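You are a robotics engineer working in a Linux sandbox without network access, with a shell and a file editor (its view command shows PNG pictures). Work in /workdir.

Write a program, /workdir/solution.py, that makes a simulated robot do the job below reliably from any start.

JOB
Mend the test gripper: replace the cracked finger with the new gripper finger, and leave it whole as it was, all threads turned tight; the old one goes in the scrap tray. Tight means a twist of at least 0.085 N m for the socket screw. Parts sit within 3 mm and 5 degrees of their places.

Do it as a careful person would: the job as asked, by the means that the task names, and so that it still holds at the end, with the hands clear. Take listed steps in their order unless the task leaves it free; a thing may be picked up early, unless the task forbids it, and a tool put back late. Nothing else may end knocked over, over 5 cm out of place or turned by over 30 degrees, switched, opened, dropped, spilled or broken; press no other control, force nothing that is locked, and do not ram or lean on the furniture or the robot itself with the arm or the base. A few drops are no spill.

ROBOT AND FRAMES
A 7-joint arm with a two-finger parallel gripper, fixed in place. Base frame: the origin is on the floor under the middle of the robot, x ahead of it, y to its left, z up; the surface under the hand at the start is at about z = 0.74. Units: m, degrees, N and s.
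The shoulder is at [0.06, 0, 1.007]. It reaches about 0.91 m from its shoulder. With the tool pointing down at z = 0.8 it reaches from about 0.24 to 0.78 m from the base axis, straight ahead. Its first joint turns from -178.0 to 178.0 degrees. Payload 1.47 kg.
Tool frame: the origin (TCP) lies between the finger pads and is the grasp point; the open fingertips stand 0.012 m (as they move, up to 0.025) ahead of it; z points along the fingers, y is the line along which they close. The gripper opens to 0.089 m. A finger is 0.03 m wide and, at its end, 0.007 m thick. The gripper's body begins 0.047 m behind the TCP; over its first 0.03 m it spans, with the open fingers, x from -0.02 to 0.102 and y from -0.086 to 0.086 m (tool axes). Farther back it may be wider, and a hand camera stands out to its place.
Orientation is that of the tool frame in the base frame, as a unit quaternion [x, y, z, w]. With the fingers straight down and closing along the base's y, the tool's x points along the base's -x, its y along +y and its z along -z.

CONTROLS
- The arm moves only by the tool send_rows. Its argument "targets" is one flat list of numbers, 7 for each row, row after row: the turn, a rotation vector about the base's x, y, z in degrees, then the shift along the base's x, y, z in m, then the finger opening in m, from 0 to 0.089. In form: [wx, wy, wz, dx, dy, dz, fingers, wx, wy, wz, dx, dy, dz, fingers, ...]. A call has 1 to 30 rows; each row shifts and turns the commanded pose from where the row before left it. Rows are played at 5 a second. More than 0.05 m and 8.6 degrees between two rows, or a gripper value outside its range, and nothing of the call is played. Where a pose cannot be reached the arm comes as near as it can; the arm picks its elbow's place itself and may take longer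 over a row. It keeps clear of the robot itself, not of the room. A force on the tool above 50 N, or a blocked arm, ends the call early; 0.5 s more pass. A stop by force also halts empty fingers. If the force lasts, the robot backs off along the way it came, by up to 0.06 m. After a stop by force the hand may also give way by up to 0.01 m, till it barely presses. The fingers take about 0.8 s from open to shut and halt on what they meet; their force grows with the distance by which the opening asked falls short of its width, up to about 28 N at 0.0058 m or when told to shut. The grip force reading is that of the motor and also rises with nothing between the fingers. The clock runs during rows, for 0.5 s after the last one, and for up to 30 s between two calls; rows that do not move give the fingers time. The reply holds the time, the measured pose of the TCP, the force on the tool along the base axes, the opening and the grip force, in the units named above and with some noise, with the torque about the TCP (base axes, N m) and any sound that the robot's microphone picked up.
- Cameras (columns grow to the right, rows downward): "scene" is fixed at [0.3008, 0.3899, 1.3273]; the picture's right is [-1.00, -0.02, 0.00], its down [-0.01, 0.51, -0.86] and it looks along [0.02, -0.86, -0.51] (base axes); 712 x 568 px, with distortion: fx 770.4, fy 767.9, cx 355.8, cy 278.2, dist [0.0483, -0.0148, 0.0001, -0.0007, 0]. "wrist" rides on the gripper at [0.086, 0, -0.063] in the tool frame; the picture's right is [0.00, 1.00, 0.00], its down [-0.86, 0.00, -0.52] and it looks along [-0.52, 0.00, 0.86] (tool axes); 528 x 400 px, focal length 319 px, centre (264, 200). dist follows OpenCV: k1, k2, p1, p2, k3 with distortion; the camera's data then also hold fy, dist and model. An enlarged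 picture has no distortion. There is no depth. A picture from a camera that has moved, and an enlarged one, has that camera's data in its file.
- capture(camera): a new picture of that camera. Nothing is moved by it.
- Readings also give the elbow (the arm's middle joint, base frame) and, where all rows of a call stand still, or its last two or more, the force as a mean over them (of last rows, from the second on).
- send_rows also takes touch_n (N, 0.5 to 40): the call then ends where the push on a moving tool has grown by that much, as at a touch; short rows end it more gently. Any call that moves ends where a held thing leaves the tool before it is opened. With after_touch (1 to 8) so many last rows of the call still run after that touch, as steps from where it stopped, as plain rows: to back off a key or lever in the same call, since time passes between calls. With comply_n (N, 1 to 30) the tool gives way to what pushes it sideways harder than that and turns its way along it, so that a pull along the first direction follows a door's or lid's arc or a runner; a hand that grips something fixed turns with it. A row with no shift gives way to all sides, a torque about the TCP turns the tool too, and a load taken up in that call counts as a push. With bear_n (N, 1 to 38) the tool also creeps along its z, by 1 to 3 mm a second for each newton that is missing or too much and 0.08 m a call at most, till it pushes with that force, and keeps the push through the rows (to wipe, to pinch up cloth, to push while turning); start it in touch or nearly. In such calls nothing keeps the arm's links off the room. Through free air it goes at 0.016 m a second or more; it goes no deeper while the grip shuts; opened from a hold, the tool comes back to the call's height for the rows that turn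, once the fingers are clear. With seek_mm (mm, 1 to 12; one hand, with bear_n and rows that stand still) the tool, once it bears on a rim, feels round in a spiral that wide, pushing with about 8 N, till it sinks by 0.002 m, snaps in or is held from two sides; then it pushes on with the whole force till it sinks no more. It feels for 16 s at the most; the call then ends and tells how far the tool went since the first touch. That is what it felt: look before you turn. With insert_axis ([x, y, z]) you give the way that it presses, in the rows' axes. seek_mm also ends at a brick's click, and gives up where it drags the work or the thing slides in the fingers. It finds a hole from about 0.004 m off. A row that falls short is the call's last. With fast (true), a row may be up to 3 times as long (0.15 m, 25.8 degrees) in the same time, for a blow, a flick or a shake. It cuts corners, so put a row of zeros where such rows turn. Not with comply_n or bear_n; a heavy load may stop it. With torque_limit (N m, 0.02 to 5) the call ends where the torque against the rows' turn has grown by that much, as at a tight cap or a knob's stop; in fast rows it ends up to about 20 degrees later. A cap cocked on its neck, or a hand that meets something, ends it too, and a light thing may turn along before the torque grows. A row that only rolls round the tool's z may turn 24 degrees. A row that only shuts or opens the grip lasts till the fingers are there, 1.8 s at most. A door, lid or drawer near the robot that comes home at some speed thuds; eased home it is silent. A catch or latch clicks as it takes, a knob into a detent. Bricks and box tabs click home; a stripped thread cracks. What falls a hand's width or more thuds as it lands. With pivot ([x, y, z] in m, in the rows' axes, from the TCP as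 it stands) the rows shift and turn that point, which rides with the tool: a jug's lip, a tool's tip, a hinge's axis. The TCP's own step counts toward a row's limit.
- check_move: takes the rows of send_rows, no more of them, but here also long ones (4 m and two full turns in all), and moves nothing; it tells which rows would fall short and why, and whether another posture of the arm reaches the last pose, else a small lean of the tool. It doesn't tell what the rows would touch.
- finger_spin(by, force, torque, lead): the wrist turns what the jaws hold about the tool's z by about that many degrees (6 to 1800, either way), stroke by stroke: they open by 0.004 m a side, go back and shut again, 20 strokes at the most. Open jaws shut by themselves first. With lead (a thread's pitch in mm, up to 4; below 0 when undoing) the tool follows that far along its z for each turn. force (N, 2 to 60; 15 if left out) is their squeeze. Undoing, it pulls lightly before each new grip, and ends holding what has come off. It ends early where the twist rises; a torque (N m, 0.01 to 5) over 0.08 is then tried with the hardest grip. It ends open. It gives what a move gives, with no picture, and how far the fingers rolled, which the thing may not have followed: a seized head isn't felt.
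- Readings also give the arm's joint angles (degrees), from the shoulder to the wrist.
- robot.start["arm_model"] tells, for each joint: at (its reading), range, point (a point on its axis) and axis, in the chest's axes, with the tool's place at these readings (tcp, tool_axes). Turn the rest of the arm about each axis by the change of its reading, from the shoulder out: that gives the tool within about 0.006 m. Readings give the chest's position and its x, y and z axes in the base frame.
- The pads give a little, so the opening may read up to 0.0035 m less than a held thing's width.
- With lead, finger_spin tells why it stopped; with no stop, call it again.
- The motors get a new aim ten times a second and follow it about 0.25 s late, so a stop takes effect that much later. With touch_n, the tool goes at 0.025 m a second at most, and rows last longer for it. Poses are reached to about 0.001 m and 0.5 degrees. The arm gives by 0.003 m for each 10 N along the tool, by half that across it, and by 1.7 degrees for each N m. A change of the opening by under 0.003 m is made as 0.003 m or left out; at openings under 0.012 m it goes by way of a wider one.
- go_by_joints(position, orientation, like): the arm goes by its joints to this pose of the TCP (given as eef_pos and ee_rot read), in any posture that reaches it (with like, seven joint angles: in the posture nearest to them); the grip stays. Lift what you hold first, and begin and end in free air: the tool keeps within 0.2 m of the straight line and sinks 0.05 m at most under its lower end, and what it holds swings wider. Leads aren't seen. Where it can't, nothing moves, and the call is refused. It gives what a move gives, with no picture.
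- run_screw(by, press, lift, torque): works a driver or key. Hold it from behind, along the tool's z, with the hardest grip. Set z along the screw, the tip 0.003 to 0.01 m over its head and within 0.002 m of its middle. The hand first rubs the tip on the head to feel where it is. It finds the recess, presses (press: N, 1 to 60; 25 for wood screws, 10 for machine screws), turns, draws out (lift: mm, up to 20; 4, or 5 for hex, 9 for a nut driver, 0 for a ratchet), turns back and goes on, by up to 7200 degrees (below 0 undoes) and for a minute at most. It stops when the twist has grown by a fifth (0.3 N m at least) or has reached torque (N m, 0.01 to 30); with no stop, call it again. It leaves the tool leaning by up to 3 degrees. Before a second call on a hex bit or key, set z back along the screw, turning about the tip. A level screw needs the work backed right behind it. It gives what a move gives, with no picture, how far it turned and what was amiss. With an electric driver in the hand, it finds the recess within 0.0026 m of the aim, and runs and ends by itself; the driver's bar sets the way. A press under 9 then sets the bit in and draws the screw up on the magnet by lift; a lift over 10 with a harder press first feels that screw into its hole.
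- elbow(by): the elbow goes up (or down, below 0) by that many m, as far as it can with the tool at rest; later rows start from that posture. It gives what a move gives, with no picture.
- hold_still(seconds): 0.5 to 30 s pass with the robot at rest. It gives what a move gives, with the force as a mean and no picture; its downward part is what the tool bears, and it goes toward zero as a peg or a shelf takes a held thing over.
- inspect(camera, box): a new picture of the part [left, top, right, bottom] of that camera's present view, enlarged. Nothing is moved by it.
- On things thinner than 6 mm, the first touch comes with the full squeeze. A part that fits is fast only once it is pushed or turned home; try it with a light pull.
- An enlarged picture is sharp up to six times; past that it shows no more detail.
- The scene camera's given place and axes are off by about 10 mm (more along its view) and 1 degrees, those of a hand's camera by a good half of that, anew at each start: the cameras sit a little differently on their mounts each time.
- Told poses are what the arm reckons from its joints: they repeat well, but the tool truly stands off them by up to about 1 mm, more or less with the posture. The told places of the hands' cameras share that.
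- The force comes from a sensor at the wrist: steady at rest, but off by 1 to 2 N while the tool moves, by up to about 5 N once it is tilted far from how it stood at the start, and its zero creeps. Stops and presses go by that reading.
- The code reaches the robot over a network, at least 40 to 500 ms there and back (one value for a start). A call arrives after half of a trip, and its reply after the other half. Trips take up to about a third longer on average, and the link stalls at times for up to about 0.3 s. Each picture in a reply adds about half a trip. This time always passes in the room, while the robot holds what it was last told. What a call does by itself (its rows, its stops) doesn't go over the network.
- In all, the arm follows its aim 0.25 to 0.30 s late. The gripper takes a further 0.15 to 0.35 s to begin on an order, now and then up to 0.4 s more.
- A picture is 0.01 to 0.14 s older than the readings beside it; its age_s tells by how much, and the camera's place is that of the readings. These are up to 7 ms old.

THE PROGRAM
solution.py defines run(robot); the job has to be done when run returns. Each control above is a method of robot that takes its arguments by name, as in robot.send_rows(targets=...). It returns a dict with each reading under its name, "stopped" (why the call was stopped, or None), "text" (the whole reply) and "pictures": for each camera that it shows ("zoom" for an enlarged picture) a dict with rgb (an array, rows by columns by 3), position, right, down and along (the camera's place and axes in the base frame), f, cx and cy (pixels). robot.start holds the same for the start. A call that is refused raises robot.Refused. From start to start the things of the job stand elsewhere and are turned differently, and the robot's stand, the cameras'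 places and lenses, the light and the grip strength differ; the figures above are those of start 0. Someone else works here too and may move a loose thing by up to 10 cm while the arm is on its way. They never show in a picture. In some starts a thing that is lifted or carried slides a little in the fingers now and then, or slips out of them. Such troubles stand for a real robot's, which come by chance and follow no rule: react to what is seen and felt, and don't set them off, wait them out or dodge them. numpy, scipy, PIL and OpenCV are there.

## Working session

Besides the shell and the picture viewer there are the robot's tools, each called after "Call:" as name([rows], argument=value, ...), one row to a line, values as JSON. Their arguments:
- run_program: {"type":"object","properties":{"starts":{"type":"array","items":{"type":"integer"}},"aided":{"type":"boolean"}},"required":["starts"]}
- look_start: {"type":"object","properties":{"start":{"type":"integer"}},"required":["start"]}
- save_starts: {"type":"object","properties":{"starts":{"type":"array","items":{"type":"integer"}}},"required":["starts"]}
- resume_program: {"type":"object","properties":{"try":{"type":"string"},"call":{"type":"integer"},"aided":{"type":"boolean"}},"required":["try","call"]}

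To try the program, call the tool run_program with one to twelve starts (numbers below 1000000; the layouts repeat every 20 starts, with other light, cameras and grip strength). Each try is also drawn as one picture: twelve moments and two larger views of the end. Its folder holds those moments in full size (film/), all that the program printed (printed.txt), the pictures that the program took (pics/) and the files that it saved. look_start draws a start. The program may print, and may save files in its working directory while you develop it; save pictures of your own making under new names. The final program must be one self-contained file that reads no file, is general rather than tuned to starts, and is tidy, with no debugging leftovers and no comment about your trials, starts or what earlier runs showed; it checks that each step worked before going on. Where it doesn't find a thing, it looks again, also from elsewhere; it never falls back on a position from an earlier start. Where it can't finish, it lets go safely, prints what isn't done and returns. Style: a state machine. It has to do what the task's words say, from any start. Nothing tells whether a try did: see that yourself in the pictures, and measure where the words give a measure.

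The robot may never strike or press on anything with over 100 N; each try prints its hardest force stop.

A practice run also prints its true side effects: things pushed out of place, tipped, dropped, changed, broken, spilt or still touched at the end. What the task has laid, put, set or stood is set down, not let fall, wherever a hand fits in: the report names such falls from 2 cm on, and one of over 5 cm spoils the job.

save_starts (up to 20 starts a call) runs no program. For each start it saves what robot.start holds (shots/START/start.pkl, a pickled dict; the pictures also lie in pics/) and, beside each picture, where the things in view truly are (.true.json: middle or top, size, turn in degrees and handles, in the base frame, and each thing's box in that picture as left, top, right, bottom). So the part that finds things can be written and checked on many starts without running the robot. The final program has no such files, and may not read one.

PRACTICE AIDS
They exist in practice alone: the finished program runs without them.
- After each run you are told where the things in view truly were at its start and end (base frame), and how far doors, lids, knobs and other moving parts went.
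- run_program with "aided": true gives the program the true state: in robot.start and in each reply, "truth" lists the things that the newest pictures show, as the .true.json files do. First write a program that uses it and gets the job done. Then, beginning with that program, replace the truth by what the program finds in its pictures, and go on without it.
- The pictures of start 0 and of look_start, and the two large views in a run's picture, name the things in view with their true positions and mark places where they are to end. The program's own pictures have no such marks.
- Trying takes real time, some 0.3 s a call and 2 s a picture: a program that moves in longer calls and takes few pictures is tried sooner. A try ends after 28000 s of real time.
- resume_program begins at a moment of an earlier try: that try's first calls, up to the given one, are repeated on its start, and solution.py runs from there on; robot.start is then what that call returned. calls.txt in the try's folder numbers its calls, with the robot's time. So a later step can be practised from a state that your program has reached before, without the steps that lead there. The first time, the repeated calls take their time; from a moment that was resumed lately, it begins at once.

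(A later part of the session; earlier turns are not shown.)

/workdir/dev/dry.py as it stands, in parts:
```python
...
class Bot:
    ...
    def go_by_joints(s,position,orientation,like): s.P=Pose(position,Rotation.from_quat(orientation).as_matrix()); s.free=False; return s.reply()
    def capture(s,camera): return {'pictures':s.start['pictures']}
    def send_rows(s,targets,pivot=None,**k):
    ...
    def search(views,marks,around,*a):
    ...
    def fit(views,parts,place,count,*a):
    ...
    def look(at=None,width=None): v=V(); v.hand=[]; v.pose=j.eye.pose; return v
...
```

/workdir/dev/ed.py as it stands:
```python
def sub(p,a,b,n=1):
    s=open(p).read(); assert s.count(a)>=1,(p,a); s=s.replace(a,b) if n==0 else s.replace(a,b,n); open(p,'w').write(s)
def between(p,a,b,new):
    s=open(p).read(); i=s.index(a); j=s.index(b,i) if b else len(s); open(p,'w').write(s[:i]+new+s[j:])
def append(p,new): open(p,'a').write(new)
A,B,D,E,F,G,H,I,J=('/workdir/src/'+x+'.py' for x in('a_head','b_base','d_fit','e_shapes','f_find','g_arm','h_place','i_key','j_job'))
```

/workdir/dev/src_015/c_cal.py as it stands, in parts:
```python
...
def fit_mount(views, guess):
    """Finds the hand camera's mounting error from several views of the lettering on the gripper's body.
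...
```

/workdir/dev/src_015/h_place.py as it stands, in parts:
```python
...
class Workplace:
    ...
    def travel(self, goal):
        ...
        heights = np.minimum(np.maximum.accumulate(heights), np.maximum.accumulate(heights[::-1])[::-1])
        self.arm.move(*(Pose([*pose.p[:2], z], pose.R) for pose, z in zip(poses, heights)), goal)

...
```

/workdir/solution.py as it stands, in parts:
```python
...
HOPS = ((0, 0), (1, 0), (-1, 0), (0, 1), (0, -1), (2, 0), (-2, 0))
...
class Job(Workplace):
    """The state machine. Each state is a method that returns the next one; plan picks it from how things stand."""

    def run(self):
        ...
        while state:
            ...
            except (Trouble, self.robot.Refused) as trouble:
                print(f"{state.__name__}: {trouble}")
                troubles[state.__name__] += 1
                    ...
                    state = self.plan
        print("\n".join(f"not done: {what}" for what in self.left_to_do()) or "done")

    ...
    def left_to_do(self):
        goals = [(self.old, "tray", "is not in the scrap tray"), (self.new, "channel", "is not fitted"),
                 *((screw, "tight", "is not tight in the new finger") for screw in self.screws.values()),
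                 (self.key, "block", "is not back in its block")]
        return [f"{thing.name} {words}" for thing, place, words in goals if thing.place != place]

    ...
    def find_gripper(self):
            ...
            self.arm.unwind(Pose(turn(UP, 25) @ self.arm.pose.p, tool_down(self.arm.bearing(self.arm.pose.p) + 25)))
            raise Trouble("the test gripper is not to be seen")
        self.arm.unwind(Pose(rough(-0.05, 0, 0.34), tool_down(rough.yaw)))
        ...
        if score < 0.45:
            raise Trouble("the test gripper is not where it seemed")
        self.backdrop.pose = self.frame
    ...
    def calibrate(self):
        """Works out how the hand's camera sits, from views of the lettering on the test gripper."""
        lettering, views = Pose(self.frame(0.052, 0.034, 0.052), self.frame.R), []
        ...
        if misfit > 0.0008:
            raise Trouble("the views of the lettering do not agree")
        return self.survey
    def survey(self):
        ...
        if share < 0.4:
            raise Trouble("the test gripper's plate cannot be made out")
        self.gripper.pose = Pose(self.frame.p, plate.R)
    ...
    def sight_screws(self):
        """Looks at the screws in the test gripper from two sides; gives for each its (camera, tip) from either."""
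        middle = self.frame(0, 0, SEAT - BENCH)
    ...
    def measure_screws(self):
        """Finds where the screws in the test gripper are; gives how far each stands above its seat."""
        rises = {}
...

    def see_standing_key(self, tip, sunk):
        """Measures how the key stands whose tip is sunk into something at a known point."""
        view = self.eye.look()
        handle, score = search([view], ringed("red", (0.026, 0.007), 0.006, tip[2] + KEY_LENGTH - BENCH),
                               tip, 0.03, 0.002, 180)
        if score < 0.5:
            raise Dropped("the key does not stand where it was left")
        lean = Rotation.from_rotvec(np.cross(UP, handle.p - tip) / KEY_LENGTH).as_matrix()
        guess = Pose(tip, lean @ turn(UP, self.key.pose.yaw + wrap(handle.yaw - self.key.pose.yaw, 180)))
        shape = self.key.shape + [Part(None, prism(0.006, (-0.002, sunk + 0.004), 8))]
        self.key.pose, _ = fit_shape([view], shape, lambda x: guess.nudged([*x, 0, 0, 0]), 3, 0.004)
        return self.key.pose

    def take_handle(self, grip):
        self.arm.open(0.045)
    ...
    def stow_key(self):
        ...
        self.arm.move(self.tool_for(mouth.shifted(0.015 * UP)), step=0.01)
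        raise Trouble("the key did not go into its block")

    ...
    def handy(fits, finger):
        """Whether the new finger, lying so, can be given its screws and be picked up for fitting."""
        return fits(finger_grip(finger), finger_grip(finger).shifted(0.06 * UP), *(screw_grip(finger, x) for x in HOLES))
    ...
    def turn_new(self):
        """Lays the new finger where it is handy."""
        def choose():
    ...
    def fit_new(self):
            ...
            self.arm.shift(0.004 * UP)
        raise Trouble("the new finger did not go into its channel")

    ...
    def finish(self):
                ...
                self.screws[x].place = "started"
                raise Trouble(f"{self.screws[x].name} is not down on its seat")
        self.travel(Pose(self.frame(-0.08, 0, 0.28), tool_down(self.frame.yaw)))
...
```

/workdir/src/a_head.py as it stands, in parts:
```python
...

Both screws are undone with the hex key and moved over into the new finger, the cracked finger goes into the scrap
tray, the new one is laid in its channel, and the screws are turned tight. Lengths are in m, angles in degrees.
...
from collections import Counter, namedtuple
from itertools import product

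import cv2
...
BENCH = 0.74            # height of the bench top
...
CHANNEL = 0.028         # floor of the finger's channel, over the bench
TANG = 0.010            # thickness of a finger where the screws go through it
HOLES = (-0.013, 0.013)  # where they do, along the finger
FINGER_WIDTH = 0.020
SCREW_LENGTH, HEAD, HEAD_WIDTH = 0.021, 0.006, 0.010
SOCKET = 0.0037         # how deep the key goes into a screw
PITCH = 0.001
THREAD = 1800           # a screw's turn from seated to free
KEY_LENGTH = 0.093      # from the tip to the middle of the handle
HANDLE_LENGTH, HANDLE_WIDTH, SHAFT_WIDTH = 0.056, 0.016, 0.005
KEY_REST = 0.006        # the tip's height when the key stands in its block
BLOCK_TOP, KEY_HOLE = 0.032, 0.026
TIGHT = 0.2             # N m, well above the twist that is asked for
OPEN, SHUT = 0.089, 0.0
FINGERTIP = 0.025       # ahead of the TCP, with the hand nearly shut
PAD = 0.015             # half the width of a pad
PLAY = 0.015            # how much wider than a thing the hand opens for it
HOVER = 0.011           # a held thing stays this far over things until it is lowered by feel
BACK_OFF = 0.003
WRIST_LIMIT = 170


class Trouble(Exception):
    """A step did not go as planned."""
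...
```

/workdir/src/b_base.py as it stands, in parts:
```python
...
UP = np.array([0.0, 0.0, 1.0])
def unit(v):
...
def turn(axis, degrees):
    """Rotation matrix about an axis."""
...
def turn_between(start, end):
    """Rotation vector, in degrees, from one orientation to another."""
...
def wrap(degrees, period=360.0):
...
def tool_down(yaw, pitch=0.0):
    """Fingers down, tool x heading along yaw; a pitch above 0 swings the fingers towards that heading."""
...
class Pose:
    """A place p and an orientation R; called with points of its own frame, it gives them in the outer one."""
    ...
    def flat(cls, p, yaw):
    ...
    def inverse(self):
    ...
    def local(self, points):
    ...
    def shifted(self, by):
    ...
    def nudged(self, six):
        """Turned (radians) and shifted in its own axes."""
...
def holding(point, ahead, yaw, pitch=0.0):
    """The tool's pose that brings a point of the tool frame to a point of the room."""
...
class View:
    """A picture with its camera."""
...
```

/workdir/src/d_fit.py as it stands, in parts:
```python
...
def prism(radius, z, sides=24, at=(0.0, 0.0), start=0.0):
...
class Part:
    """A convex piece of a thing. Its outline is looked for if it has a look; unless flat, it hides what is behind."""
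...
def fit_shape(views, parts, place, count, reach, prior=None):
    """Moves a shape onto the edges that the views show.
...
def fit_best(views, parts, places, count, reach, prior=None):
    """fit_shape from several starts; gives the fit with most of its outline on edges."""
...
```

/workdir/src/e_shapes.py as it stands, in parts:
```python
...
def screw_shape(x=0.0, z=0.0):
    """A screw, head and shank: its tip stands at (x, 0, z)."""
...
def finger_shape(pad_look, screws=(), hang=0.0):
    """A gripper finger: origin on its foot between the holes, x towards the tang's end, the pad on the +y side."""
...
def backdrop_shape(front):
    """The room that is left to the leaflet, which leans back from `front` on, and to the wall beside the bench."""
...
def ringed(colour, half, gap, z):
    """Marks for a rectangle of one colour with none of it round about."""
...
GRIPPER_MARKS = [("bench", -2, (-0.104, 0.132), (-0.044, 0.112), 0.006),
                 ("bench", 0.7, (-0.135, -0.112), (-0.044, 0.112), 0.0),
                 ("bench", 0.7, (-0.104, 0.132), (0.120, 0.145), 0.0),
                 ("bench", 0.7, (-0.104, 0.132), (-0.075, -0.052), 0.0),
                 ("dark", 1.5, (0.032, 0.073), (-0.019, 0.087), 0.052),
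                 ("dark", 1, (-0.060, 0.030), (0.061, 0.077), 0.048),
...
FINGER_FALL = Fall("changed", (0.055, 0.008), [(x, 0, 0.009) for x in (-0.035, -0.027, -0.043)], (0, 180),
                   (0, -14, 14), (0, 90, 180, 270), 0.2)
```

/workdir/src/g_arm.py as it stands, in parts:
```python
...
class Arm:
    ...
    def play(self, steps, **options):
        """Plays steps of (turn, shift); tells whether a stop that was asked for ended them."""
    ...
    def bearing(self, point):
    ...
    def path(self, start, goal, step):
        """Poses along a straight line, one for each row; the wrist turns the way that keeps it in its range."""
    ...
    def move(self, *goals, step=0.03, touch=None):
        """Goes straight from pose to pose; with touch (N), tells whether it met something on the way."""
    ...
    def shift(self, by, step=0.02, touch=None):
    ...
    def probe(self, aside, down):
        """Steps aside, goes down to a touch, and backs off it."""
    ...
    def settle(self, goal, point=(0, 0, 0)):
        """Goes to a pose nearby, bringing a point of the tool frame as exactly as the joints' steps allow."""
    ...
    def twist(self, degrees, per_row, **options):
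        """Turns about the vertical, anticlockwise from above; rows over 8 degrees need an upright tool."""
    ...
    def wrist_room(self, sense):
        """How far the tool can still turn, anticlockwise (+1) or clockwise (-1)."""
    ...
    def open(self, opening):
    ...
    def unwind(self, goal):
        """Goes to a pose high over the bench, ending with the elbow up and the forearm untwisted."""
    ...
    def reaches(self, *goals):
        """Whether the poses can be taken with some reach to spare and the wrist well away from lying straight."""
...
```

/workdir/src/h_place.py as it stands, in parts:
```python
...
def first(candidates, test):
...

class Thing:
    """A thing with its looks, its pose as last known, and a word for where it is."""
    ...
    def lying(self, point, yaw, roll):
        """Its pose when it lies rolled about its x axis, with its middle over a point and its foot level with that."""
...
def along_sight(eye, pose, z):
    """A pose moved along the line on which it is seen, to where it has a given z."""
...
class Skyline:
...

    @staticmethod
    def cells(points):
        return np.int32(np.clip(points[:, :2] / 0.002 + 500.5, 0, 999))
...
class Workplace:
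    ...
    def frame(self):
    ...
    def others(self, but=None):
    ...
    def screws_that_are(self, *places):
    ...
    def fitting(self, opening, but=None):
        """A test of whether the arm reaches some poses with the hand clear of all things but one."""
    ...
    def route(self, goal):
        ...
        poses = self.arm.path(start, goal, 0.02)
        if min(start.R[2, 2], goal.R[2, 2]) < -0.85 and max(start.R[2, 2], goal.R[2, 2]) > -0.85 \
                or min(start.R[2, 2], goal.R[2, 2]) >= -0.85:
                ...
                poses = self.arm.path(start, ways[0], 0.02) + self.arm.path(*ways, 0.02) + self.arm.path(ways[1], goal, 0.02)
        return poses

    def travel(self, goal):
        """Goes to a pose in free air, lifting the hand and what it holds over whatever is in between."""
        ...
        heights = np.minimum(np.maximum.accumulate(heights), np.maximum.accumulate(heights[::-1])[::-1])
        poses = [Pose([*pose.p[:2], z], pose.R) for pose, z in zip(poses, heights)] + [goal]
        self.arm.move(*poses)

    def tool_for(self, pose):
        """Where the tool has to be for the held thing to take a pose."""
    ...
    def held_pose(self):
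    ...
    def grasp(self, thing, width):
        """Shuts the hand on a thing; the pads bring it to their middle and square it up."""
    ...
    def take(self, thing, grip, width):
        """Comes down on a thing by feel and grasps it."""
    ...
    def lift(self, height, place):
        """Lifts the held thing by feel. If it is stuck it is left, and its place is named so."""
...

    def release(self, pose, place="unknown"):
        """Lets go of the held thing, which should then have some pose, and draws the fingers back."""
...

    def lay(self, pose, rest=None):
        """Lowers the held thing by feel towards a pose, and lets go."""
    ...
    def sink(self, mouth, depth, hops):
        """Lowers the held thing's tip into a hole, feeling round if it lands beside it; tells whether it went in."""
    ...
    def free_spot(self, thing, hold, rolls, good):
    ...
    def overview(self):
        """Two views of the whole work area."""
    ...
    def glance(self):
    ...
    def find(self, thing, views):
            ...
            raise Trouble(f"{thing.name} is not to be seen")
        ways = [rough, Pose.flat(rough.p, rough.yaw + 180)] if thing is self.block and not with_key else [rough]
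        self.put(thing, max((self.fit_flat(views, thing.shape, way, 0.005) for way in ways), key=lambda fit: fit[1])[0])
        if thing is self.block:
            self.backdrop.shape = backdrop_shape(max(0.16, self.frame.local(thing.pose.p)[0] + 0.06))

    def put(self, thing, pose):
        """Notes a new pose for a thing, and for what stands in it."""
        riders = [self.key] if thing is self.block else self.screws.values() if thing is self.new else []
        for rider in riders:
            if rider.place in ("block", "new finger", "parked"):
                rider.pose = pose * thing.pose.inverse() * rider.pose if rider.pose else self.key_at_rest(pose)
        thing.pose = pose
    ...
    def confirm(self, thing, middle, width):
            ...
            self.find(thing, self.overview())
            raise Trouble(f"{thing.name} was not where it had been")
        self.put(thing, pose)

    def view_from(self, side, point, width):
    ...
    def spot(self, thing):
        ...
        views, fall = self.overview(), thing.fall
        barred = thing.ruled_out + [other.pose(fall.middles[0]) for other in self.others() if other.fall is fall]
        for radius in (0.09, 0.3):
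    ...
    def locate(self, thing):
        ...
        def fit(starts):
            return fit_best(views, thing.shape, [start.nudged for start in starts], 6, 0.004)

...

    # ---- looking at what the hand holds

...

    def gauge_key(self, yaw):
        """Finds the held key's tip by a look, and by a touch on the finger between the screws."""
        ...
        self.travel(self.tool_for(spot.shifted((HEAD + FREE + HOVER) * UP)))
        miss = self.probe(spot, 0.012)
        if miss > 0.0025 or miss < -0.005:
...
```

```bash
cd /workdir; python3 - <<'E'
exec(open('/workdir/dev/ed.py').read())
between(H,'        if min(start.R[2, 2], goal.R[2, 2]) < -0.85','        return poses\n\n    def travel','''        if max(start.R[2, 2], goal.R[2, 2]) > -0.85 and not self.arm.reaches(*poses[1:-1:2]):
            ways = [start, *(Pose((start.p + goal.p) / 2, tool_down(pose.yaw)) for pose in (start, goal)), goal]
            poses = [pose for a, b in zip(ways, ways[1:]) for pose in self.arm.path(a, b, 0.02)]
''')
sub(H,'''        poses = [Pose([*pose.p[:2], z], pose.R) for pose, z in zip(poses, heights)] + [goal]
        self.arm.move(*poses)''','''        self.arm.move(*(Pose([*pose.p[:2], z], pose.R) for pose, z in zip(poses, heights)), goal)''')
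between(H,'    def release(self','    def lay(self','''    def let_go(self, pose, opening, place="unknown"):
        """Opens the hand on the held thing, which should then have some pose."""
        self.held.pose, self.held.place, self.held.lost_at = pose, place, pose.p
        self.held = None
        self.arm.open(opening)

    def release(self, pose, place="unknown"):
        self.let_go(pose, self.arm.gap + PLAY, place)
        self.arm.shift(-0.05 * self.arm.pose.R[:, 2])

''')
between(H,'        ways = [rough, Pose.flat','    @staticmethod\n    def fit_flat','''        ways = [rough, Pose.flat(rough.p, rough.yaw + 180)] if thing is self.block and not with_key else [rough]
        thing.pose, _ = max((self.fit_flat(views, thing.shape, way, 0.005) for way in ways), key=lambda fit: fit[1])
        if with_key:
            self.key.pose = self.key_at_rest()
            self.backdrop.shape = backdrop_shape(max(0.16, self.frame.local(thing.pose.p)[0] + 0.06))

    def key_at_rest(self):
        yaw = self.frame.yaw + wrap(self.block.pose.yaw + 90 - self.frame.yaw, 180)
        return Pose.flat(self.block.pose(KEY_HOLE, 0, KEY_REST), yaw)

''')
sub(H,'''was not where it had been")
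        self.put(thing, pose)''','''was not where it had been")
        thing.pose = pose''')
sub(H,'''        self.put(thing, pose)
        thing.ruled_out = []''','''        thing.pose, thing.ruled_out = pose, []''')
sub(H,'''[other.pose(fall.middles[0]) for other in self.others() if other.fall is fall]''','''[self.new.pose(x, 0, 0) for x in self.screws_that_are("new finger", "started", "tight")]''')
sub(H,'''            return fit_best(views, thing.shape, [start.nudged for start in starts], 6, 0.004)''','''            parts = [Part(part.look or "steel", part.corners) for part in thing.shape]
            return fit_best(views, parts, [start.nudged for start in starts], 6, 0.004)''')
between(H,'        miss = self.probe(spot, 0.012)',None,'''        self.arm.shift(-(HEAD + FREE + 2 * HOVER) * UP, step=0.003, touch=3)
        tip = self.held_pose()
        slide = tip.p[2] - spot.p[2]
        tip = tip.shifted(-slide * UP) if slide > 0.0025 else along_sight(self.eye.pose.p, tip, spot.p[2])
        self.hold = self.arm.pose.inverse() * tip
''')
sub(H,'''    def gauge_key(self, yaw):''','''    def see_standing_key(self, tip, sunk):
        """Measures how the key stands whose tip is sunk into something at a known point."""
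        view = self.eye.look()
        handle, score = search([view], ringed("red", (0.026, 0.007), 0.006, tip[2] + KEY_LENGTH - BENCH), tip, 0.03, 0.002, 180)
        if score < 0.5:
            self.key.place = "unknown"
            raise Trouble("the key does not stand where it was left")
        lean = Rotation.from_rotvec(np.cross(UP, handle.p - tip) / KEY_LENGTH).as_matrix()
        guess = Pose(tip, lean @ turn(UP, self.key.pose.yaw + wrap(handle.yaw - self.key.pose.yaw, 180)))
        shape = self.key.shape + [Part(None, prism(0.006, (-0.002, sunk + 0.004), 8))]
        self.key.pose, _ = fit_shape([view], shape, lambda x: guess.nudged([*x, 0, 0, 0]), 3, 0.004)
        return self.key.pose

    def gauge_key(self, yaw):''')
sub(H,'    # ---- looking at what the hand holds','    # ---- measuring the key, and what the hand holds')
sub(A,'WRIST_LIMIT = 170\n','''WRIST_LIMIT = 170
SEAT = BENCH + CHANNEL + TANG + HEAD    # top of a seated screw
FREE = THREAD / 360 * PITCH             # how much higher a free one stands
''')
E
cat > src/h_zgrips.py <<'E'

# ---------------------------------------------------------------- ways of holding things

KEY_GRIP = Pose([0, 0, KEY_LENGTH], np.diag([1.0, -1.0, -1.0]))    # the usual hold: tool frame in the key's frame
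SCREW_GRIPS = dict(zip(HOLES, (-0.003, 0.002)))     # where along the pads each screw is held, clear of its neighbours
ROD_ROLLS = [(side * roll, side * 90) for roll in (90, 115, 140, 65, 50) for side in (1, -1)]
FINGER_ROLLS = [(0, 0), (43, 0), (-43, 0), (90, 90), (-90, -90), (180, 180)]


def key_grip(key, flip=0, pitch=0):
    """The tool's pose for holding the key by its handle."""
    return key * KEY_GRIP * Pose(np.zeros(3), turn(UP, flip) @ turn([0, 1, 0], pitch))


def handle_grips(key, yaw):
    """All grips on the handle, the upright ones first, and of those the one that heads nearest to yaw."""
    flips = sorted((0, 180), key=lambda flip: abs(wrap(key.yaw + flip - yaw)))
    return [key_grip(key, flip, pitch) for pitch in (0, 10, 15, 20, 25, -10) for flip in flips]


def finger_grip(finger, x=-0.041, flip=0, pitch=0):
    """The tool's pose for holding a finger by its sides."""
    tips = finger(x, 0, 0.01) + (PAD * abs(np.sin(np.radians(pitch))) - 0.006) * UP
    return holding(tips, (0, 0, FINGERTIP), finger.yaw + flip, pitch)


def finger_grips(finger):
    return [finger_grip(finger, x, flip, pitch) for pitch, x, flip in product((0, 15, 30), (-0.041, -0.01, 0.012), (0, 180))]


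def screw_grip(finger, hole, x):
    """The tool's pose for holding the screw for hole x, while it stands free in some hole of a finger."""
    return holding(finger(hole, 0, TANG + 0.0012), (SCREW_GRIPS[x], 0, FINGERTIP), finger.yaw)


def rod_grips(rod, spots, inset, pitches):
    """Grips across a screw or the key's shaft, at some spots along it. Pitched pads take it at their lower corner."""
    return [holding(rod(0, 0, z), (x, 0, FINGERTIP - inset), rod.yaw + side, pitch) for pitch in pitches
            for x in ((0, inset - PAD, PAD - inset) if pitch == 0 else [np.sign(pitch) * (inset - PAD)])
            for z in spots for side in (90, -90)]


def levelled(rod):
    """A rod's pose, rolled about its own axis so that its x axis is level."""
    x = unit(np.cross(rod.R[:, 2], UP) + 0.01 * rod.R[:, 0])
    return Pose(rod.p, np.column_stack([x, np.cross(rod.R[:, 2], x), rod.R[:, 2]]))


def standing(pose, degrees):
    return pose.R[2, 2] > np.cos(np.radians(degrees))
E
cat > src/i_key.py <<'E'

# ---------------------------------------------------------------- working the screws with the key

UNDO, DO_UP = 1, -1     # senses of turning, anticlockwise from above


class Driver:
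    """Turns a screw stroke by stroke. Between strokes the key stands in the socket while the hand swings back."""

    def __init__(self, work, screw, sense):
        self.work, self.arm, self.screw, self.sense = work, work.arm, screw, sense
        self.top = screw.pose(0, 0, SCREW_LENGTH)
        self.turned = 0.0

    def socket(self):
        """Where the key's tip should be by now."""
        top = np.clip(self.top[2] + self.sense * self.turned / 360 * PITCH, SEAT, SEAT + FREE)
        return np.array([*self.top[:2], top - SOCKET])

    def key_yaw(self, offset):
        """The key's heading when the tool heads some degrees off straight out."""
        return self.arm.bearing(self.top) + offset - self.work.hold.yaw

    def offsets(self):
        """The ends of the longest run of tool headings at which the key can stand upright on the screw."""
        fits, runs = self.work.fitting(HANDLE_WIDTH), [[]]
        for offset in range(-150, 151, 15):
            if fits(self.work.tool_for(Pose.flat(self.top, self.key_yaw(offset)))):
                runs[-1].append(offset)
            else:
                runs.append([])
        run = max(runs, key=len)
        if len(run) < 6:
            raise Trouble("there is no room to turn the key")
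        return run[0], run[-1]

    def aim(self, yaw):
        """Brings the tip over the screw, and measures the head from there."""
        work = self.work
        work.travel(work.tool_for(Pose.flat(self.top + HOVER * UP, yaw)))
        guess = Pose(self.top - SCREW_LENGTH * UP, np.eye(3))
        screw, share = fit_shape([work.look(self.top, 0.04)], screw_shape()[:1], lambda d: guess.shifted([*d, 0]), 2, 0.002)
        if share > 0.6:
            self.top = screw(0, 0, SCREW_LENGTH)

    def swing(self, degrees):
        """Turns the key about its tip while pressing it down; tells whether the twist rose."""
        pivot = self.work.held_pose().p - self.arm.pose.p
        return self.arm.twist(degrees, 7.5, bear_n=4, insert_axis=[0, 0, -1], pivot=pivot.tolist(), torque_limit=0.12)

    def feel(self, low, high):
        """Presses the key on and turns it to and fro, until it has sunk in and drives; gives how deep it is."""
        def room(way):
            return min(high + self.arm.wrist if way > 0 else -self.arm.wrist - low, self.arm.wrist_room(way))

        self.arm.play([(np.zeros(3), np.zeros(3))] * 4, bear_n=4, insert_axis=[0, 0, -1])
        way, depth = max((1, -1), key=room), 0.0
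        for _ in range(6):
            way, sunk = way if room(way) > 30 else -way, depth > 0.0027
            stiff = self.swing(way * min(40 if sunk else 75, room(way)))
            depth = self.top[2] - self.work.held_pose().p[2]
            if stiff or sunk or not 0.0006 < depth < 0.0054:
                break
        return depth

    def enter(self):
        """Sets the key into the socket."""
        work, (low, high) = self.work, self.offsets()
        yaw = self.key_yaw(np.clip(-self.arm.wrist, low, high))
        if not work.gauged:
            work.gauge_key(yaw)
        work.gauged = False
        self.aim(yaw)
        for hop in HOPS[:7]:
            work.settle(Pose.flat(self.top + 0.7 * hop + 0.008 * UP, work.held_pose().yaw))
            depth = self.feel(low, high)
            if 0.0027 < depth < 0.0054:
                return
            self.arm.shift(0.012 * UP)
            if not -0.001 < depth < 0.0027:
                break
        raise Trouble(f"the key did not go into {self.screw.name}")

    def let_go(self):
        """Leaves the key standing and raises the hand clear of it."""
        self.work.let_go(self.work.held_pose(), OPEN)
        self.arm.move(Pose(self.socket() + (KEY_LENGTH + 0.03) * UP, tool_down(self.arm.pose.yaw)))

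    def regrip(self, skew):
        """Takes hold of the handle as far back as the wrist goes; the closing jaws may turn it by up to `skew`."""
        work, arm, sense = self.work, self.arm, self.sense
        self.let_go()

        def swing_back():
            room = arm.wrist_room(-sense)
            ahead = (sense * (arm.pose.yaw - work.key.pose.yaw) - room) % 180
            back = room if ahead <= skew else room - (180 - ahead)
            if abs(back) > 3:
                arm.twist(-sense * back, 24)

        swing_back()
        key = work.see_standing_key(self.socket(), SOCKET)
        leaning = not standing(key, 3.5)
        skew = 4 if leaning else skew
        swing_back()
        upright = Pose.flat(self.socket(), key.yaw + wrap(arm.pose.yaw - key.yaw, 180))
        if leaning:
            grip = key_grip(key, wrap(arm.pose.yaw - upright.yaw))
            arm.move(grip.nudged([0, 0, 0, 0, 0, -0.03]), grip, step=0.01)
            work.grasp(work.key, HANDLE_WIDTH)
            arm.move(work.tool_for(upright), step=0.004)
        else:
            arm.move(Pose(self.socket() + KEY_LENGTH * UP, tool_down(arm.pose.yaw)), step=0.015)
            work.key.pose = upright.nudged([0, -key.R[2, 0], 0, 0, 0, 0])
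            work.grasp(work.key, HANDLE_WIDTH)
        self.turned += sense * wrap(upright.yaw - key.yaw)

    def stroke(self, degrees, per_row, limit):
        """Turns by so much at most, as far as the wrist goes; tells whether the twist rose by `limit` before."""
        wrist, degrees = self.arm.wrist, min(degrees, self.arm.wrist_room(self.sense))
        stiff = self.arm.twist(self.sense * degrees, per_row, bear_n=3, torque_limit=limit)
        self.turned += abs(self.arm.wrist - wrist) * self.arm.gearing
        self.screw.pose = Pose(self.socket() + (SOCKET - SCREW_LENGTH) * UP, self.screw.pose.R)
        return stiff

    def undo(self):
        needed = (SEAT + FREE - self.top[2]) / PITCH * 360 + 180
        while self.turned < needed:
            self.regrip(26)
            if self.stroke(needed - self.turned + 40, 24, 0.6):
                raise Trouble(f"{self.screw.name} does not turn")

    def do_up(self):
        """Runs the screw in, more gently near its seat, and then pulls it tight."""
        brisk = (self.top[2] - SEAT) / PITCH * 360 - 450
        while self.turned < brisk + 1800:
            early = self.turned < brisk
            self.regrip(26 if early else 4)
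            if self.stroke(360, 24 if early else 12, 0.12):
                for _ in range(8):
                    if abs(self.arm.torque[2]) < TIGHT and self.arm.wrist_room(self.sense) > 0:
                        self.arm.twist(self.sense * 4, 4)
                if abs(self.arm.torque[2]) >= TIGHT:
                    self.arm.twist(-self.sense * 6, 6)
                    return
        raise Trouble(f"{self.screw.name} does not come tight")

    def withdraw(self, stowable=None):
        """Draws the key out. If it goes back to its block next, it is first taken in a hold that is stowable."""
        work = self.work
        if stowable:
            self.let_go()
            self.arm.twist(wrap(work.key.pose.yaw - self.arm.bearing(self.top), 180) + self.arm.wrist, 24)
            key, fits = work.see_standing_key(self.socket(), SOCKET), work.fitting(HANDLE_WIDTH + PLAY)
            grip = first(handle_grips(key, self.arm.pose.yaw), lambda grip: fits(grip) and stowable(grip.inverse() * key))
            work.take(work.key, grip or key_grip(key, 180 * (abs(wrap(key.yaw - self.arm.pose.yaw)) > 90)), HANDLE_WIDTH)
        self.arm.shift(0.015 * UP, step=0.005)
        work.gauged = True
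E
cat > src/j_job.py <<'E'

# ---------------------------------------------------------------- the job

# Where the lettering is in the tool frame, and the tool's heading (from straight out) and pitch.
CALIBRATION_VIEWS = (((0.04, 0, 0.12), 0, 10), ((0.04, 0.06, 0.12), 0, 10), ((0.04, -0.06, 0.12), 0, 10),
                     ((0, 0, 0.11), 85, 25), ((0, 0, 0.10), 85, 0), ((0, 0, 0.05), 0, 0),
                     ((0, 0, 0.09), -85, 0), ((0.04, 0.02, 0.11), -85, 25))
FINGER_SLIDES = list(product((-0.003, 0, 0.003), (0, 0.004, 0.008), (0, -6, 6)))
FRONT, REAR = HOLES


class Job(Workplace):
    """The state machine. Each state is a method that returns the next one; plan picks it from how things stand."""

    def run(self):
        state, troubles = self.find_gripper, Counter()
        for _ in range(400):
            try:
                state, troubles[state.__name__] = state(), 0
            except (Trouble, self.robot.Refused) as trouble:
                print(f"{state.__name__}: {trouble}")
                if isinstance(trouble, Dropped):
                    self.note_loss()
                troubles[state.__name__] += 1
                state = None if troubles[state.__name__] > 9 else self.plan if self.old.pose else state
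            if state is None:
                break
        self.clear_hand()
        print("\n".join(f"not done: {what}" for what in self.left_to_do()) or "done")

    def plan(self):
        if self.held is self.key:
            if self.arm.held_width != HANDLE_WIDTH or not self.screws_that_are("seated", "started"):
                return self.stow_key
            return self.undo if self.screws_that_are("seated") else self.tighten
        if self.held:
            return {self.old: self.scrap_old, self.new: self.fit_new}.get(self.held, self.insert_screw)
        if self.first_that_is("unknown"):
            return self.check_thing
        if self.first_that_is("astray"):
            return self.fetch_stray
        if self.new.place == "bench" and not self.handy(self.fitting(FINGER_WIDTH + PLAY, but=self.new), self.new.pose):
            return self.turn_new
        if self.screws_that_are("seated", "started"):
            return self.take_key
        if self.screws_that_are("free", "parked"):
            return self.take_screw
        if self.old.place == "channel":
            return self.take_old
        return self.take_new if self.new.place == "bench" else self.finish

    def first_that_is(self, place):
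        return first(self.things, lambda thing: thing.place == place)

    def left_to_do(self):
        goals = [(self.old, "tray", "is not in the scrap tray"), (self.new, "channel", "is not fitted"),
                 *((screw, "tight", "is not tight in the new finger") for screw in self.screws.values()),
                 (self.key, "block", "is not back in its block")]
        return [f"{thing.name} {words}" for thing, place, words in goals if thing.place != place]

    def note_loss(self):
        self.held.place, self.held.lost_at = "unknown", self.held_pose().p
        self.held = self.arm.held_width = None

    @property
    def seat(self):
        """A finger's pose in the channel."""
        return self.frame.shifted(CHANNEL * UP)

    # ---- getting to know the bench

    def find_gripper(self):
        scene = View(self.robot.capture(camera="scene")["pictures"]["scene"])
        rough, score = search([scene], GRIPPER_MARKS, [0.3, 0], 0.8, 0.012)
        if score < 0.35:
            self.arm.unwind(Pose(turn(UP, 25) @ self.arm.pose.p, tool_down(self.arm.bearing(self.arm.pose.p) + 25)))
            raise Trouble("the test gripper is not to be seen")
        self.arm.unwind(Pose(rough(-0.05, 0, 0.34), tool_down(rough.yaw)))
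        self.arm.move(Pose(rough(-0.05, 0, 0.31), tool_down(rough.yaw, 28)))
        self.gripper.pose, score = search([self.look()], GRIPPER_MARKS, rough.p, 0.15, 0.006)
        if score < 0.45:
            raise Trouble("the test gripper is not where it seemed")
        self.backdrop.pose = self.frame
        return self.calibrate

    def calibrate(self):
        """Works out how the hand's camera sits, from views of the lettering on the test gripper."""
        lettering, views = Pose(self.frame(0.052, 0.034, 0.052), self.frame.R), []
        for ahead, yaw, pitch in CALIBRATION_VIEWS:
            self.travel(holding(lettering.p, ahead, self.arm.bearing(lettering.p) + yaw, pitch))
            views.append(self.look())
        self.eye.error, lettering, misfit = fit_mount(views, lettering)
        self.gripper.pose = Pose.flat(lettering(-0.052, -0.034, 0) * [1, 1, 0] + BENCH * UP, self.frame.yaw)
        if misfit > 0.0008:
            raise Trouble("the views of the lettering do not agree")
        return self.survey

    def survey(self):
        self.earlier = views = self.overview()
        plate, share = self.fit_flat(views, self.gripper.shape, self.frame, 0.005)
        if share < 0.4:
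            raise Trouble("the test gripper's plate cannot be made out")
        self.gripper.pose = Pose(self.frame.p, plate.R)
        for thing in (self.tray, self.block, self.new):
            self.find(thing, views)
        sightings = [[along_sight(eye, tip, SEAT - SCREW_LENGTH).p for eye, tip in sights]
                     for sights in self.sight_screws().values()]
        from_each_side = np.mean(sightings, 0)
        middle = from_each_side.mean(0)
        self.eye.error[3:] += (middle - from_each_side[-1]) @ self.eye.pose.R
        self.gripper.pose = Pose([*middle[:2], BENCH], self.frame.R)
        self.old.pose = self.seat
        for x, screw in self.screws.items():
            screw.pose = Pose(self.frame(x, 0, SEAT - SCREW_LENGTH - BENCH), self.frame.R)
        return self.plan

    def sight_screws(self):
        """Looks at the screws in the test gripper from two sides; gives for each its (camera, tip) from either."""
        middle = self.frame(0, 0, SEAT - BENCH)
        sights = {x: [] for x in self.screws_that_are("seated", "free", "started", "tight")}
        for side in sorted((-90, 90), key=lambda side: side * self.arm.wrist):
            self.travel(holding(middle, (0, 0, 0.13), self.frame.yaw + side))
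            view = self.look(middle, 0.06)
            for x in sights:
                screw, guess = self.screws[x], Pose(self.frame(x, 0, SEAT - SCREW_LENGTH - BENCH + FREE / 2), self.frame.R)
                places = [lambda d, hop=hop: guess.shifted([*(d + hop), 0]) for hop in product((-0.003, 0, 0.003), repeat=2)]
                tip, share = fit_best([view], screw_shape()[:1], places, 2, 0.002)
                if share < 0.5:
                    if self.old.pose:
                        screw.place, screw.pose, screw.lost_at = "unknown", guess, guess.p
                    raise Trouble(f"{screw.name} cannot be made out")
                sights[x].append((view.pose.p - (SCREW_LENGTH - HEAD / 2) * UP, tip))
        return sights

    def measure_screws(self):
        """Finds where the screws in the test gripper are; gives how far each stands above its seat."""
        rises = {}
        for x, sights in self.sight_screws().items():
            seated, free = (np.array([along_sight(*sight, SEAT - SCREW_LENGTH + z).p for sight in sights]) for z in (0, FREE))
            apart, closing = np.diff(seated, axis=0)[0], np.diff(free - seated, axis=0)[0]
            share = -apart @ closing / (closing @ closing)
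            self.screws[x].pose = Pose(np.mean(seated + share * (free - seated), 0), self.frame.R)
            rises[x] = share * FREE
        return rises

    # ---- the key

    def stow_pose(self, hold):
        """An upright pose of the key in its block that a hold reaches, or None.

        Held by the handle, the key goes in as it stood; held by the shaft, as nearly so as the arm allows.
        """
        fits, rest = self.fitting(HANDLE_WIDTH + PLAY, but=self.key), self.key_at_rest()
        skews = [0] if abs(hold.R[1, 1]) > 0.7 else [0] + [side * skew for skew in range(15, 91, 15) for side in (1, -1)]

        def swing(pose):
            return abs(wrap((pose * hold.inverse()).yaw - self.arm.bearing(rest.p)) + self.arm.wrist)

        poses = [pose for skew in skews
                 for pose in sorted((Pose.flat(rest.p, rest.yaw + skew + flip) for flip in (0, 180)), key=swing)]
        return first(poses, lambda pose: fits(*(pose.shifted(z * UP) * hold.inverse() for z in (0.008, 0.05)))
                     and first(handle_grips(pose, 0), lambda grip: fits(grip, grip.shifted(0.04 * UP))))

    def stowable(self, hold):
        """Whether a hold on the handle reaches the block, even after the key has slid and tilted a little."""
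        return all(self.stow_pose(Pose([0, 0, 0.012], turn([0, 1, 0], tilt)) * hold) for tilt in (-4, 4))

    def take_key(self):
        def grip():
            fits = self.fitting(HANDLE_WIDTH + PLAY, but=self.key)
            return sure(first(handle_grips(self.key.pose, self.frame.yaw), lambda pose: fits(pose, pose.shifted(0.05 * UP))))

        if self.screws_that_are("started"):
            self.measure_screws()
        self.arm.open(OPEN)
        self.travel(grip().shifted(0.05 * UP))
        self.confirm(self.block, (0, 0, BLOCK_TOP), 0.15)
        self.see_standing_key(self.key_at_rest().p, BLOCK_TOP - KEY_REST)
        self.take(self.key, grip(), HANDLE_WIDTH)
        self.arm.shift(self.key.pose.R[:, 2] * 0.036, step=0.01)
        return self.plan

    def undo(self):
        return self.drive(UNDO, "seated", "free")

    def tighten(self):
        return self.drive(DO_UP, "started", "tight")

    def drive(self, sense, before, after):
        todo = self.screws_that_are(before)
        driver = Driver(self, self.screws[todo[0]], sense)
        driver.enter()
        driver.undo() if sense == UNDO else driver.do_up()
        driver.screw.place = after
        driver.withdraw(self.stowable if len(todo) == 1 else None)
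        return self.plan

    def stow_key(self):
        depth, by_handle = BLOCK_TOP - KEY_REST, self.arm.held_width == HANDLE_WIDTH
        rest = sure(self.stow_pose(self.hold))
        if by_handle:
            self.travel(self.tool_for(rest.shifted(0.045 * UP - 0.016 * self.block.pose.R[:, 0])))
            self.confirm(self.block, (0, 0, BLOCK_TOP), 0.15)
            self.see_held_key()
            rest = Pose(self.key_at_rest().p, rest.R)
        else:
            self.travel(self.tool_for(rest.shifted((depth + HOVER) * UP)))
        if not self.sink(rest.shifted(depth * UP), depth, 7 if by_handle else 19):
            self.arm.shift(0.012 * UP)
            if not by_handle:
                self.set_aside()
            raise Trouble("the key did not go into its block")
        if self.held_pose().p[2] > rest.p[2] + 0.008:
            self.arm.shift(-depth * UP, step=0.003, touch=6)
        self.release(rest)
        return self.plan

    # ---- the screws

    def take_screw(self):
        self.glance()
        x = self.screws_that_are("parked", "free")[0]
        screw, parked = self.screws[x], self.screws[x].place == "parked"
        if parked:
            self.arm.open(HEAD_WIDTH + PLAY)
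            self.travel(screw_grip(self.new.pose, REAR, x).shifted(0.05 * UP))
            self.confirm(self.new, (-0.02, 0, TANG), 0.13)
            screw.pose = self.new.pose * Pose.flat([REAR, 0, 0], 0)
        else:
            for other, rise in self.measure_screws().items():
                if rise < FREE * 0.7:
                    self.screws[other].place = "seated"
                    raise Trouble(f"{self.screws[other].name} is still in its thread")
        finger, hole = (self.new.pose, REAR) if parked else (self.seat, x)
        self.take(screw, screw_grip(finger, hole, x).shifted((screw.pose.p - finger(hole, 0, 0)) * [1, 1, 0]), HEAD_WIDTH)
        self.new.shape = finger_shape("blue", self.screws_that_are("new finger"))
        self.lift(0.016, "parked" if parked else "seated")
        return self.plan

    def mouth_for(self, screw, hold):
        """The pose in which a screw enters the new finger from a hold, or None.

        Pitched pads have room only at the rear hole; the front screw is parked there, to be taken again upright.
        """
        x, pitched = first(self.screws, lambda x: self.screws[x] is screw), hold.R[2, 2] > -0.97
        if pitched and self.screws[REAR].place != "new finger":
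            x = REAR
        fits = self.fitting(HEAD_WIDTH + PLAY, but=self.new)
        ahead = self.new.pose.yaw - hold.inverse().yaw
        poses = [Pose.flat(self.new.pose(x, 0, TANG), ahead + skew) for skew in (0, 25, -25, 50, -50, 75, -75)]
        return first(poses, lambda pose: fits(*(pose.shifted(z * UP) * hold.inverse() for z in (-0.006, 0.03))))

    def insert_screw(self):
        pitched = self.hold.R[2, 2] > -0.97
        mouth = sure(self.mouth_for(self.held, self.hold))
        if not pitched:
            stances = [self.tool_for(mouth.shifted(self.new.pose.R @ [-0.005, y, z])) for z in (0.024, 0.04) for y in (-0.025, 0.025)]
            self.travel(first(stances, self.fitting(HEAD_WIDTH)) or stances[-1])
            self.confirm(self.new, (-0.02, 0, TANG), 0.13)
            self.see_held_screw()
            mouth = sure(self.mouth_for(self.held, self.hold))
        self.travel(self.tool_for(mouth.shifted((HOVER + 0.011 * (not pitched)) * UP)))
        if not self.sink(mouth, TANG, 19 if pitched else 7):
            self.arm.shift(0.012 * UP)
            name = self.held.name
            if pitched:
                self.set_aside()
            raise Trouble(f"{name} did not go into the new finger")
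        self.release(mouth.shifted(-TANG * UP))
        return self.plan

    def see_held_screw(self):
        """Measures the held screw. One camera cannot tell a slide from an offset, but an offset can only be small."""
        view = self.eye.look(self.held_pose().p, 0.04)
        seen = self.fit_held([view], self.slid([(x, 0, 0) for x in (0, -0.003, 0.003)]), (0.05, 20), 0.003)
        eye = self.arm.pose.local(view.pose.p)
        share = (np.clip(seen.p[0], self.hold.p[0] - 0.001, self.hold.p[0] + 0.001) - eye[0]) / (seen.p - eye)[0]
        self.hold = Pose((eye + share * (seen.p - eye)) * [1, 0, 1], self.hold.R)

    # ---- the fingers

    def take_old(self):
        self.glance()
        self.take(self.old, finger_grip(self.seat), FINGER_WIDTH)
        self.lift(0.015, "channel")
        return self.plan

    def tray_pose(self, hold):
        """A pose of the cracked finger in the tray that a hold reaches, or None."""
        fits = self.fitting(FINGER_WIDTH + PLAY, but=self.tray)
        yaw = self.frame.yaw + wrap(self.tray.pose.yaw - self.frame.yaw, 180)
        poses = [self.old.lying(self.tray.pose(0, 0, 0.003), yaw + flip, roll) for roll in (0, 90, 180, 270) for flip in (0, 180)]
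        poses.sort(key=lambda pose: abs(wrap((pose * hold.inverse()).yaw - self.frame.yaw)))
        return first(poses, lambda pose: abs((pose * hold.inverse()).R[2, 1]) < 0.3
                     and fits(*(pose.shifted(z * UP) * hold.inverse() for z in (0, 0.05))))

    def scrap_old(self):
        self.travel(self.tool_for(sure(self.tray_pose(self.hold)).shifted(0.045 * UP)))
        self.confirm(self.tray, (0, 0, 0.02), 0.25)
        self.lay(sure(self.tray_pose(self.hold)))
        return self.plan

    @staticmethod
    def handy(fits, finger):
        """Whether the new finger, lying so, can be given its screws and be picked up for fitting."""
        grips = [finger_grip(finger), finger_grip(finger).shifted(0.06 * UP), *(screw_grip(finger, x, x) for x in HOLES)]
        return standing(finger, 5) and fits(*grips)

    def turn_new(self):
        """Lays the new finger where it is handy."""
        fits = self.fitting(FINGER_WIDTH + PLAY, but=self.new)
        self.travel(sure(first([grip.shifted(0.06 * UP) for grip in finger_grips(self.new.pose)], fits)))
        self.confirm(self.new, (-0.03, 0, TANG), 0.17)
        self.lay_anew(self.new, finger_grips(self.new.pose), FINGER_WIDTH, lambda rest: self.handy(fits, rest))
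        return self.plan

    def take_new(self):
        self.glance()
        self.travel(finger_grip(self.new.pose).shifted(0.06 * UP))
        self.confirm(self.new, (-0.03, 0, TANG), 0.17)
        self.take(self.new, finger_grip(self.new.pose), FINGER_WIDTH)
        self.lift(0.015, "bench")
        return self.plan

    def fit_new(self):
        self.new.shape = finger_shape("blue", HOLES, hang=FREE)
        self.travel(self.tool_for(Pose(self.seat(-0.01, -0.05, 0.02), self.seat.R)))
        views = [self.eye.look(), self.eye.look(self.held_pose().p, 0.09)]
        hold = self.fit_held(views, self.slid(FINGER_SLIDES), (0.05, 0.05), 0.003)
        if np.abs(hold(self.new.corners) - self.hold(self.new.corners)).max() > 0.0025:
            self.hold = Pose(hold.p * [1, 0, 1], hold.R)
        above = Pose(self.seat(-0.001, 0, 0), self.seat.R)
        self.travel(self.tool_for(above.shifted((FREE + HOVER) * UP)))
        self.settle(above.shifted((FREE + HOVER) * UP))
        self.arm.shift(-(FREE + HOVER + 0.006) * UP, step=0.003, touch=3)
        if self.held_pose().p[2] > self.seat.p[2] + 0.012:
            self.arm.shift(0.01 * UP)
            raise Trouble("the new finger did not go into its channel")
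        self.press_home()
        return self.plan

    def press_home(self):
        """Works the held new finger down into its channel and up to the end stop, and lets go."""
        if self.held_pose().p[2] > self.seat.p[2] + 0.0015:
            wiggle = [(0, 1), (0, -1), (0, -1), (-1, 0), (0, 1), (0, 1), (0, -1), (1, 0), (0, 0)]
            self.arm.play([(np.zeros(3), self.seat.R[:, :2] @ step * 0.0006) for step in wiggle for _ in range(2)],
                          bear_n=5, insert_axis=[0, 0, -1])
        self.arm.shift(0.003 * self.seat.R[:, 0], step=0.001, touch=3)
        self.new.shape = finger_shape("blue", self.screws_that_are("new finger"))
        self.release(self.seat)

    # ---- checking what has been set down, and fetching what has fallen

    def check_thing(self):
        """Finds a thing that has left the hand, and names its place."""
        thing = self.first_that_is("unknown")
        self.locate(thing)
        name_place = {self.key: self.key_place, self.old: self.old_place, self.new: self.new_place}
        thing.place = name_place.get(thing, self.screw_place)(thing)
        return self.plan

    def key_place(self, key):
        rest = self.key_at_rest()
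        if standing(key.pose, 8) and np.linalg.norm(key.pose.p - rest.p) < 0.008 and abs(wrap(key.pose.yaw - rest.yaw, 180)) < 15:
            return "block"
        if abs(key.pose.R[2, 2]) < 0.9:
            key.pose = levelled(key.pose)
        return "astray"

    def old_place(self, old):
        return "tray" if np.all(np.abs(self.tray.pose.local(old.pose(old.corners))) < (0.076, 0.051, 0.036)) else "astray"

    def new_place(self, new):
        """A finger that has been handled may have lost its screws, so those are checked next."""
        new.shape = finger_shape("blue")
        for x in self.screws_that_are("new finger", "parked"):
            screw = self.screws[x]
            screw.pose = new.pose * Pose.flat([REAR if screw.place == "parked" else x, 0, 0], 0)
            screw.place, screw.lost_at = "unknown", screw.pose.p
        if np.abs(new.pose(new.corners) - self.seat(new.corners)).max() < 0.0025 and standing(new.pose, 4):
            new.pose = self.seat
            return "channel"
        if standing(new.pose, 4) and new.pose.p[2] < BENCH + 0.0025:
            new.pose = Pose.flat([*new.pose.p[:2], BENCH], new.pose.yaw)
            return "bench"
        return "astray"

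    def screw_place(self, screw):
        def inside(finger, hole):
            middle = finger.pose.local(screw.pose(0, 0, SCREW_LENGTH - HEAD / 2))
            return finger.pose.R[:, 2] @ screw.pose.R[:, 2] > 0.9 and np.hypot(middle[0] - hole, middle[1]) < 0.003

        x = first(self.screws, lambda x: self.screws[x] is screw)
        if self.old.place == "channel" and inside(self.old, x):
            return "free"
        if self.new.place == "channel" and inside(self.new, x):
            return "started"
        if inside(self.new, x) or inside(self.new, REAR):
            place, screw.pose = "new finger" if inside(self.new, x) else "parked", None
            self.new.shape = finger_shape("blue", self.screws_that_are("new finger") + [x if place == "new finger" else REAR])
            return place
        screw.pose = levelled(screw.pose)
        return "astray"

    def fetch_stray(self):
        """Picks up a thing that lies astray. If no grip on it is of use, it is first laid so that there is one."""
        thing = self.first_that_is("astray")
        pose = thing.pose
        if thing is self.new:
            if np.linalg.norm(pose.p - self.seat.p) < 0.007 and np.linalg.norm(turn_between(pose.R, self.seat.R)) < 15:
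                self.take(thing, finger_grip(self.seat).shifted(0.003 * UP), FINGER_WIDTH)
                self.press_home()
            else:
                fits = self.fitting(FINGER_WIDTH + PLAY, but=thing)
                self.lay_anew(thing, finger_grips(pose), FINGER_WIDTH, lambda rest: self.handy(fits, rest))
            return self.plan
        if thing is self.old:
            width, goal, grips = FINGER_WIDTH, self.tray_pose, finger_grips
            useful = grips
        elif thing is self.key and standing(pose, 25):
            width, goal = HANDLE_WIDTH, self.stow_pose
            grips = useful = partial(handle_grips, yaw=self.frame.yaw)
        elif thing is self.key:
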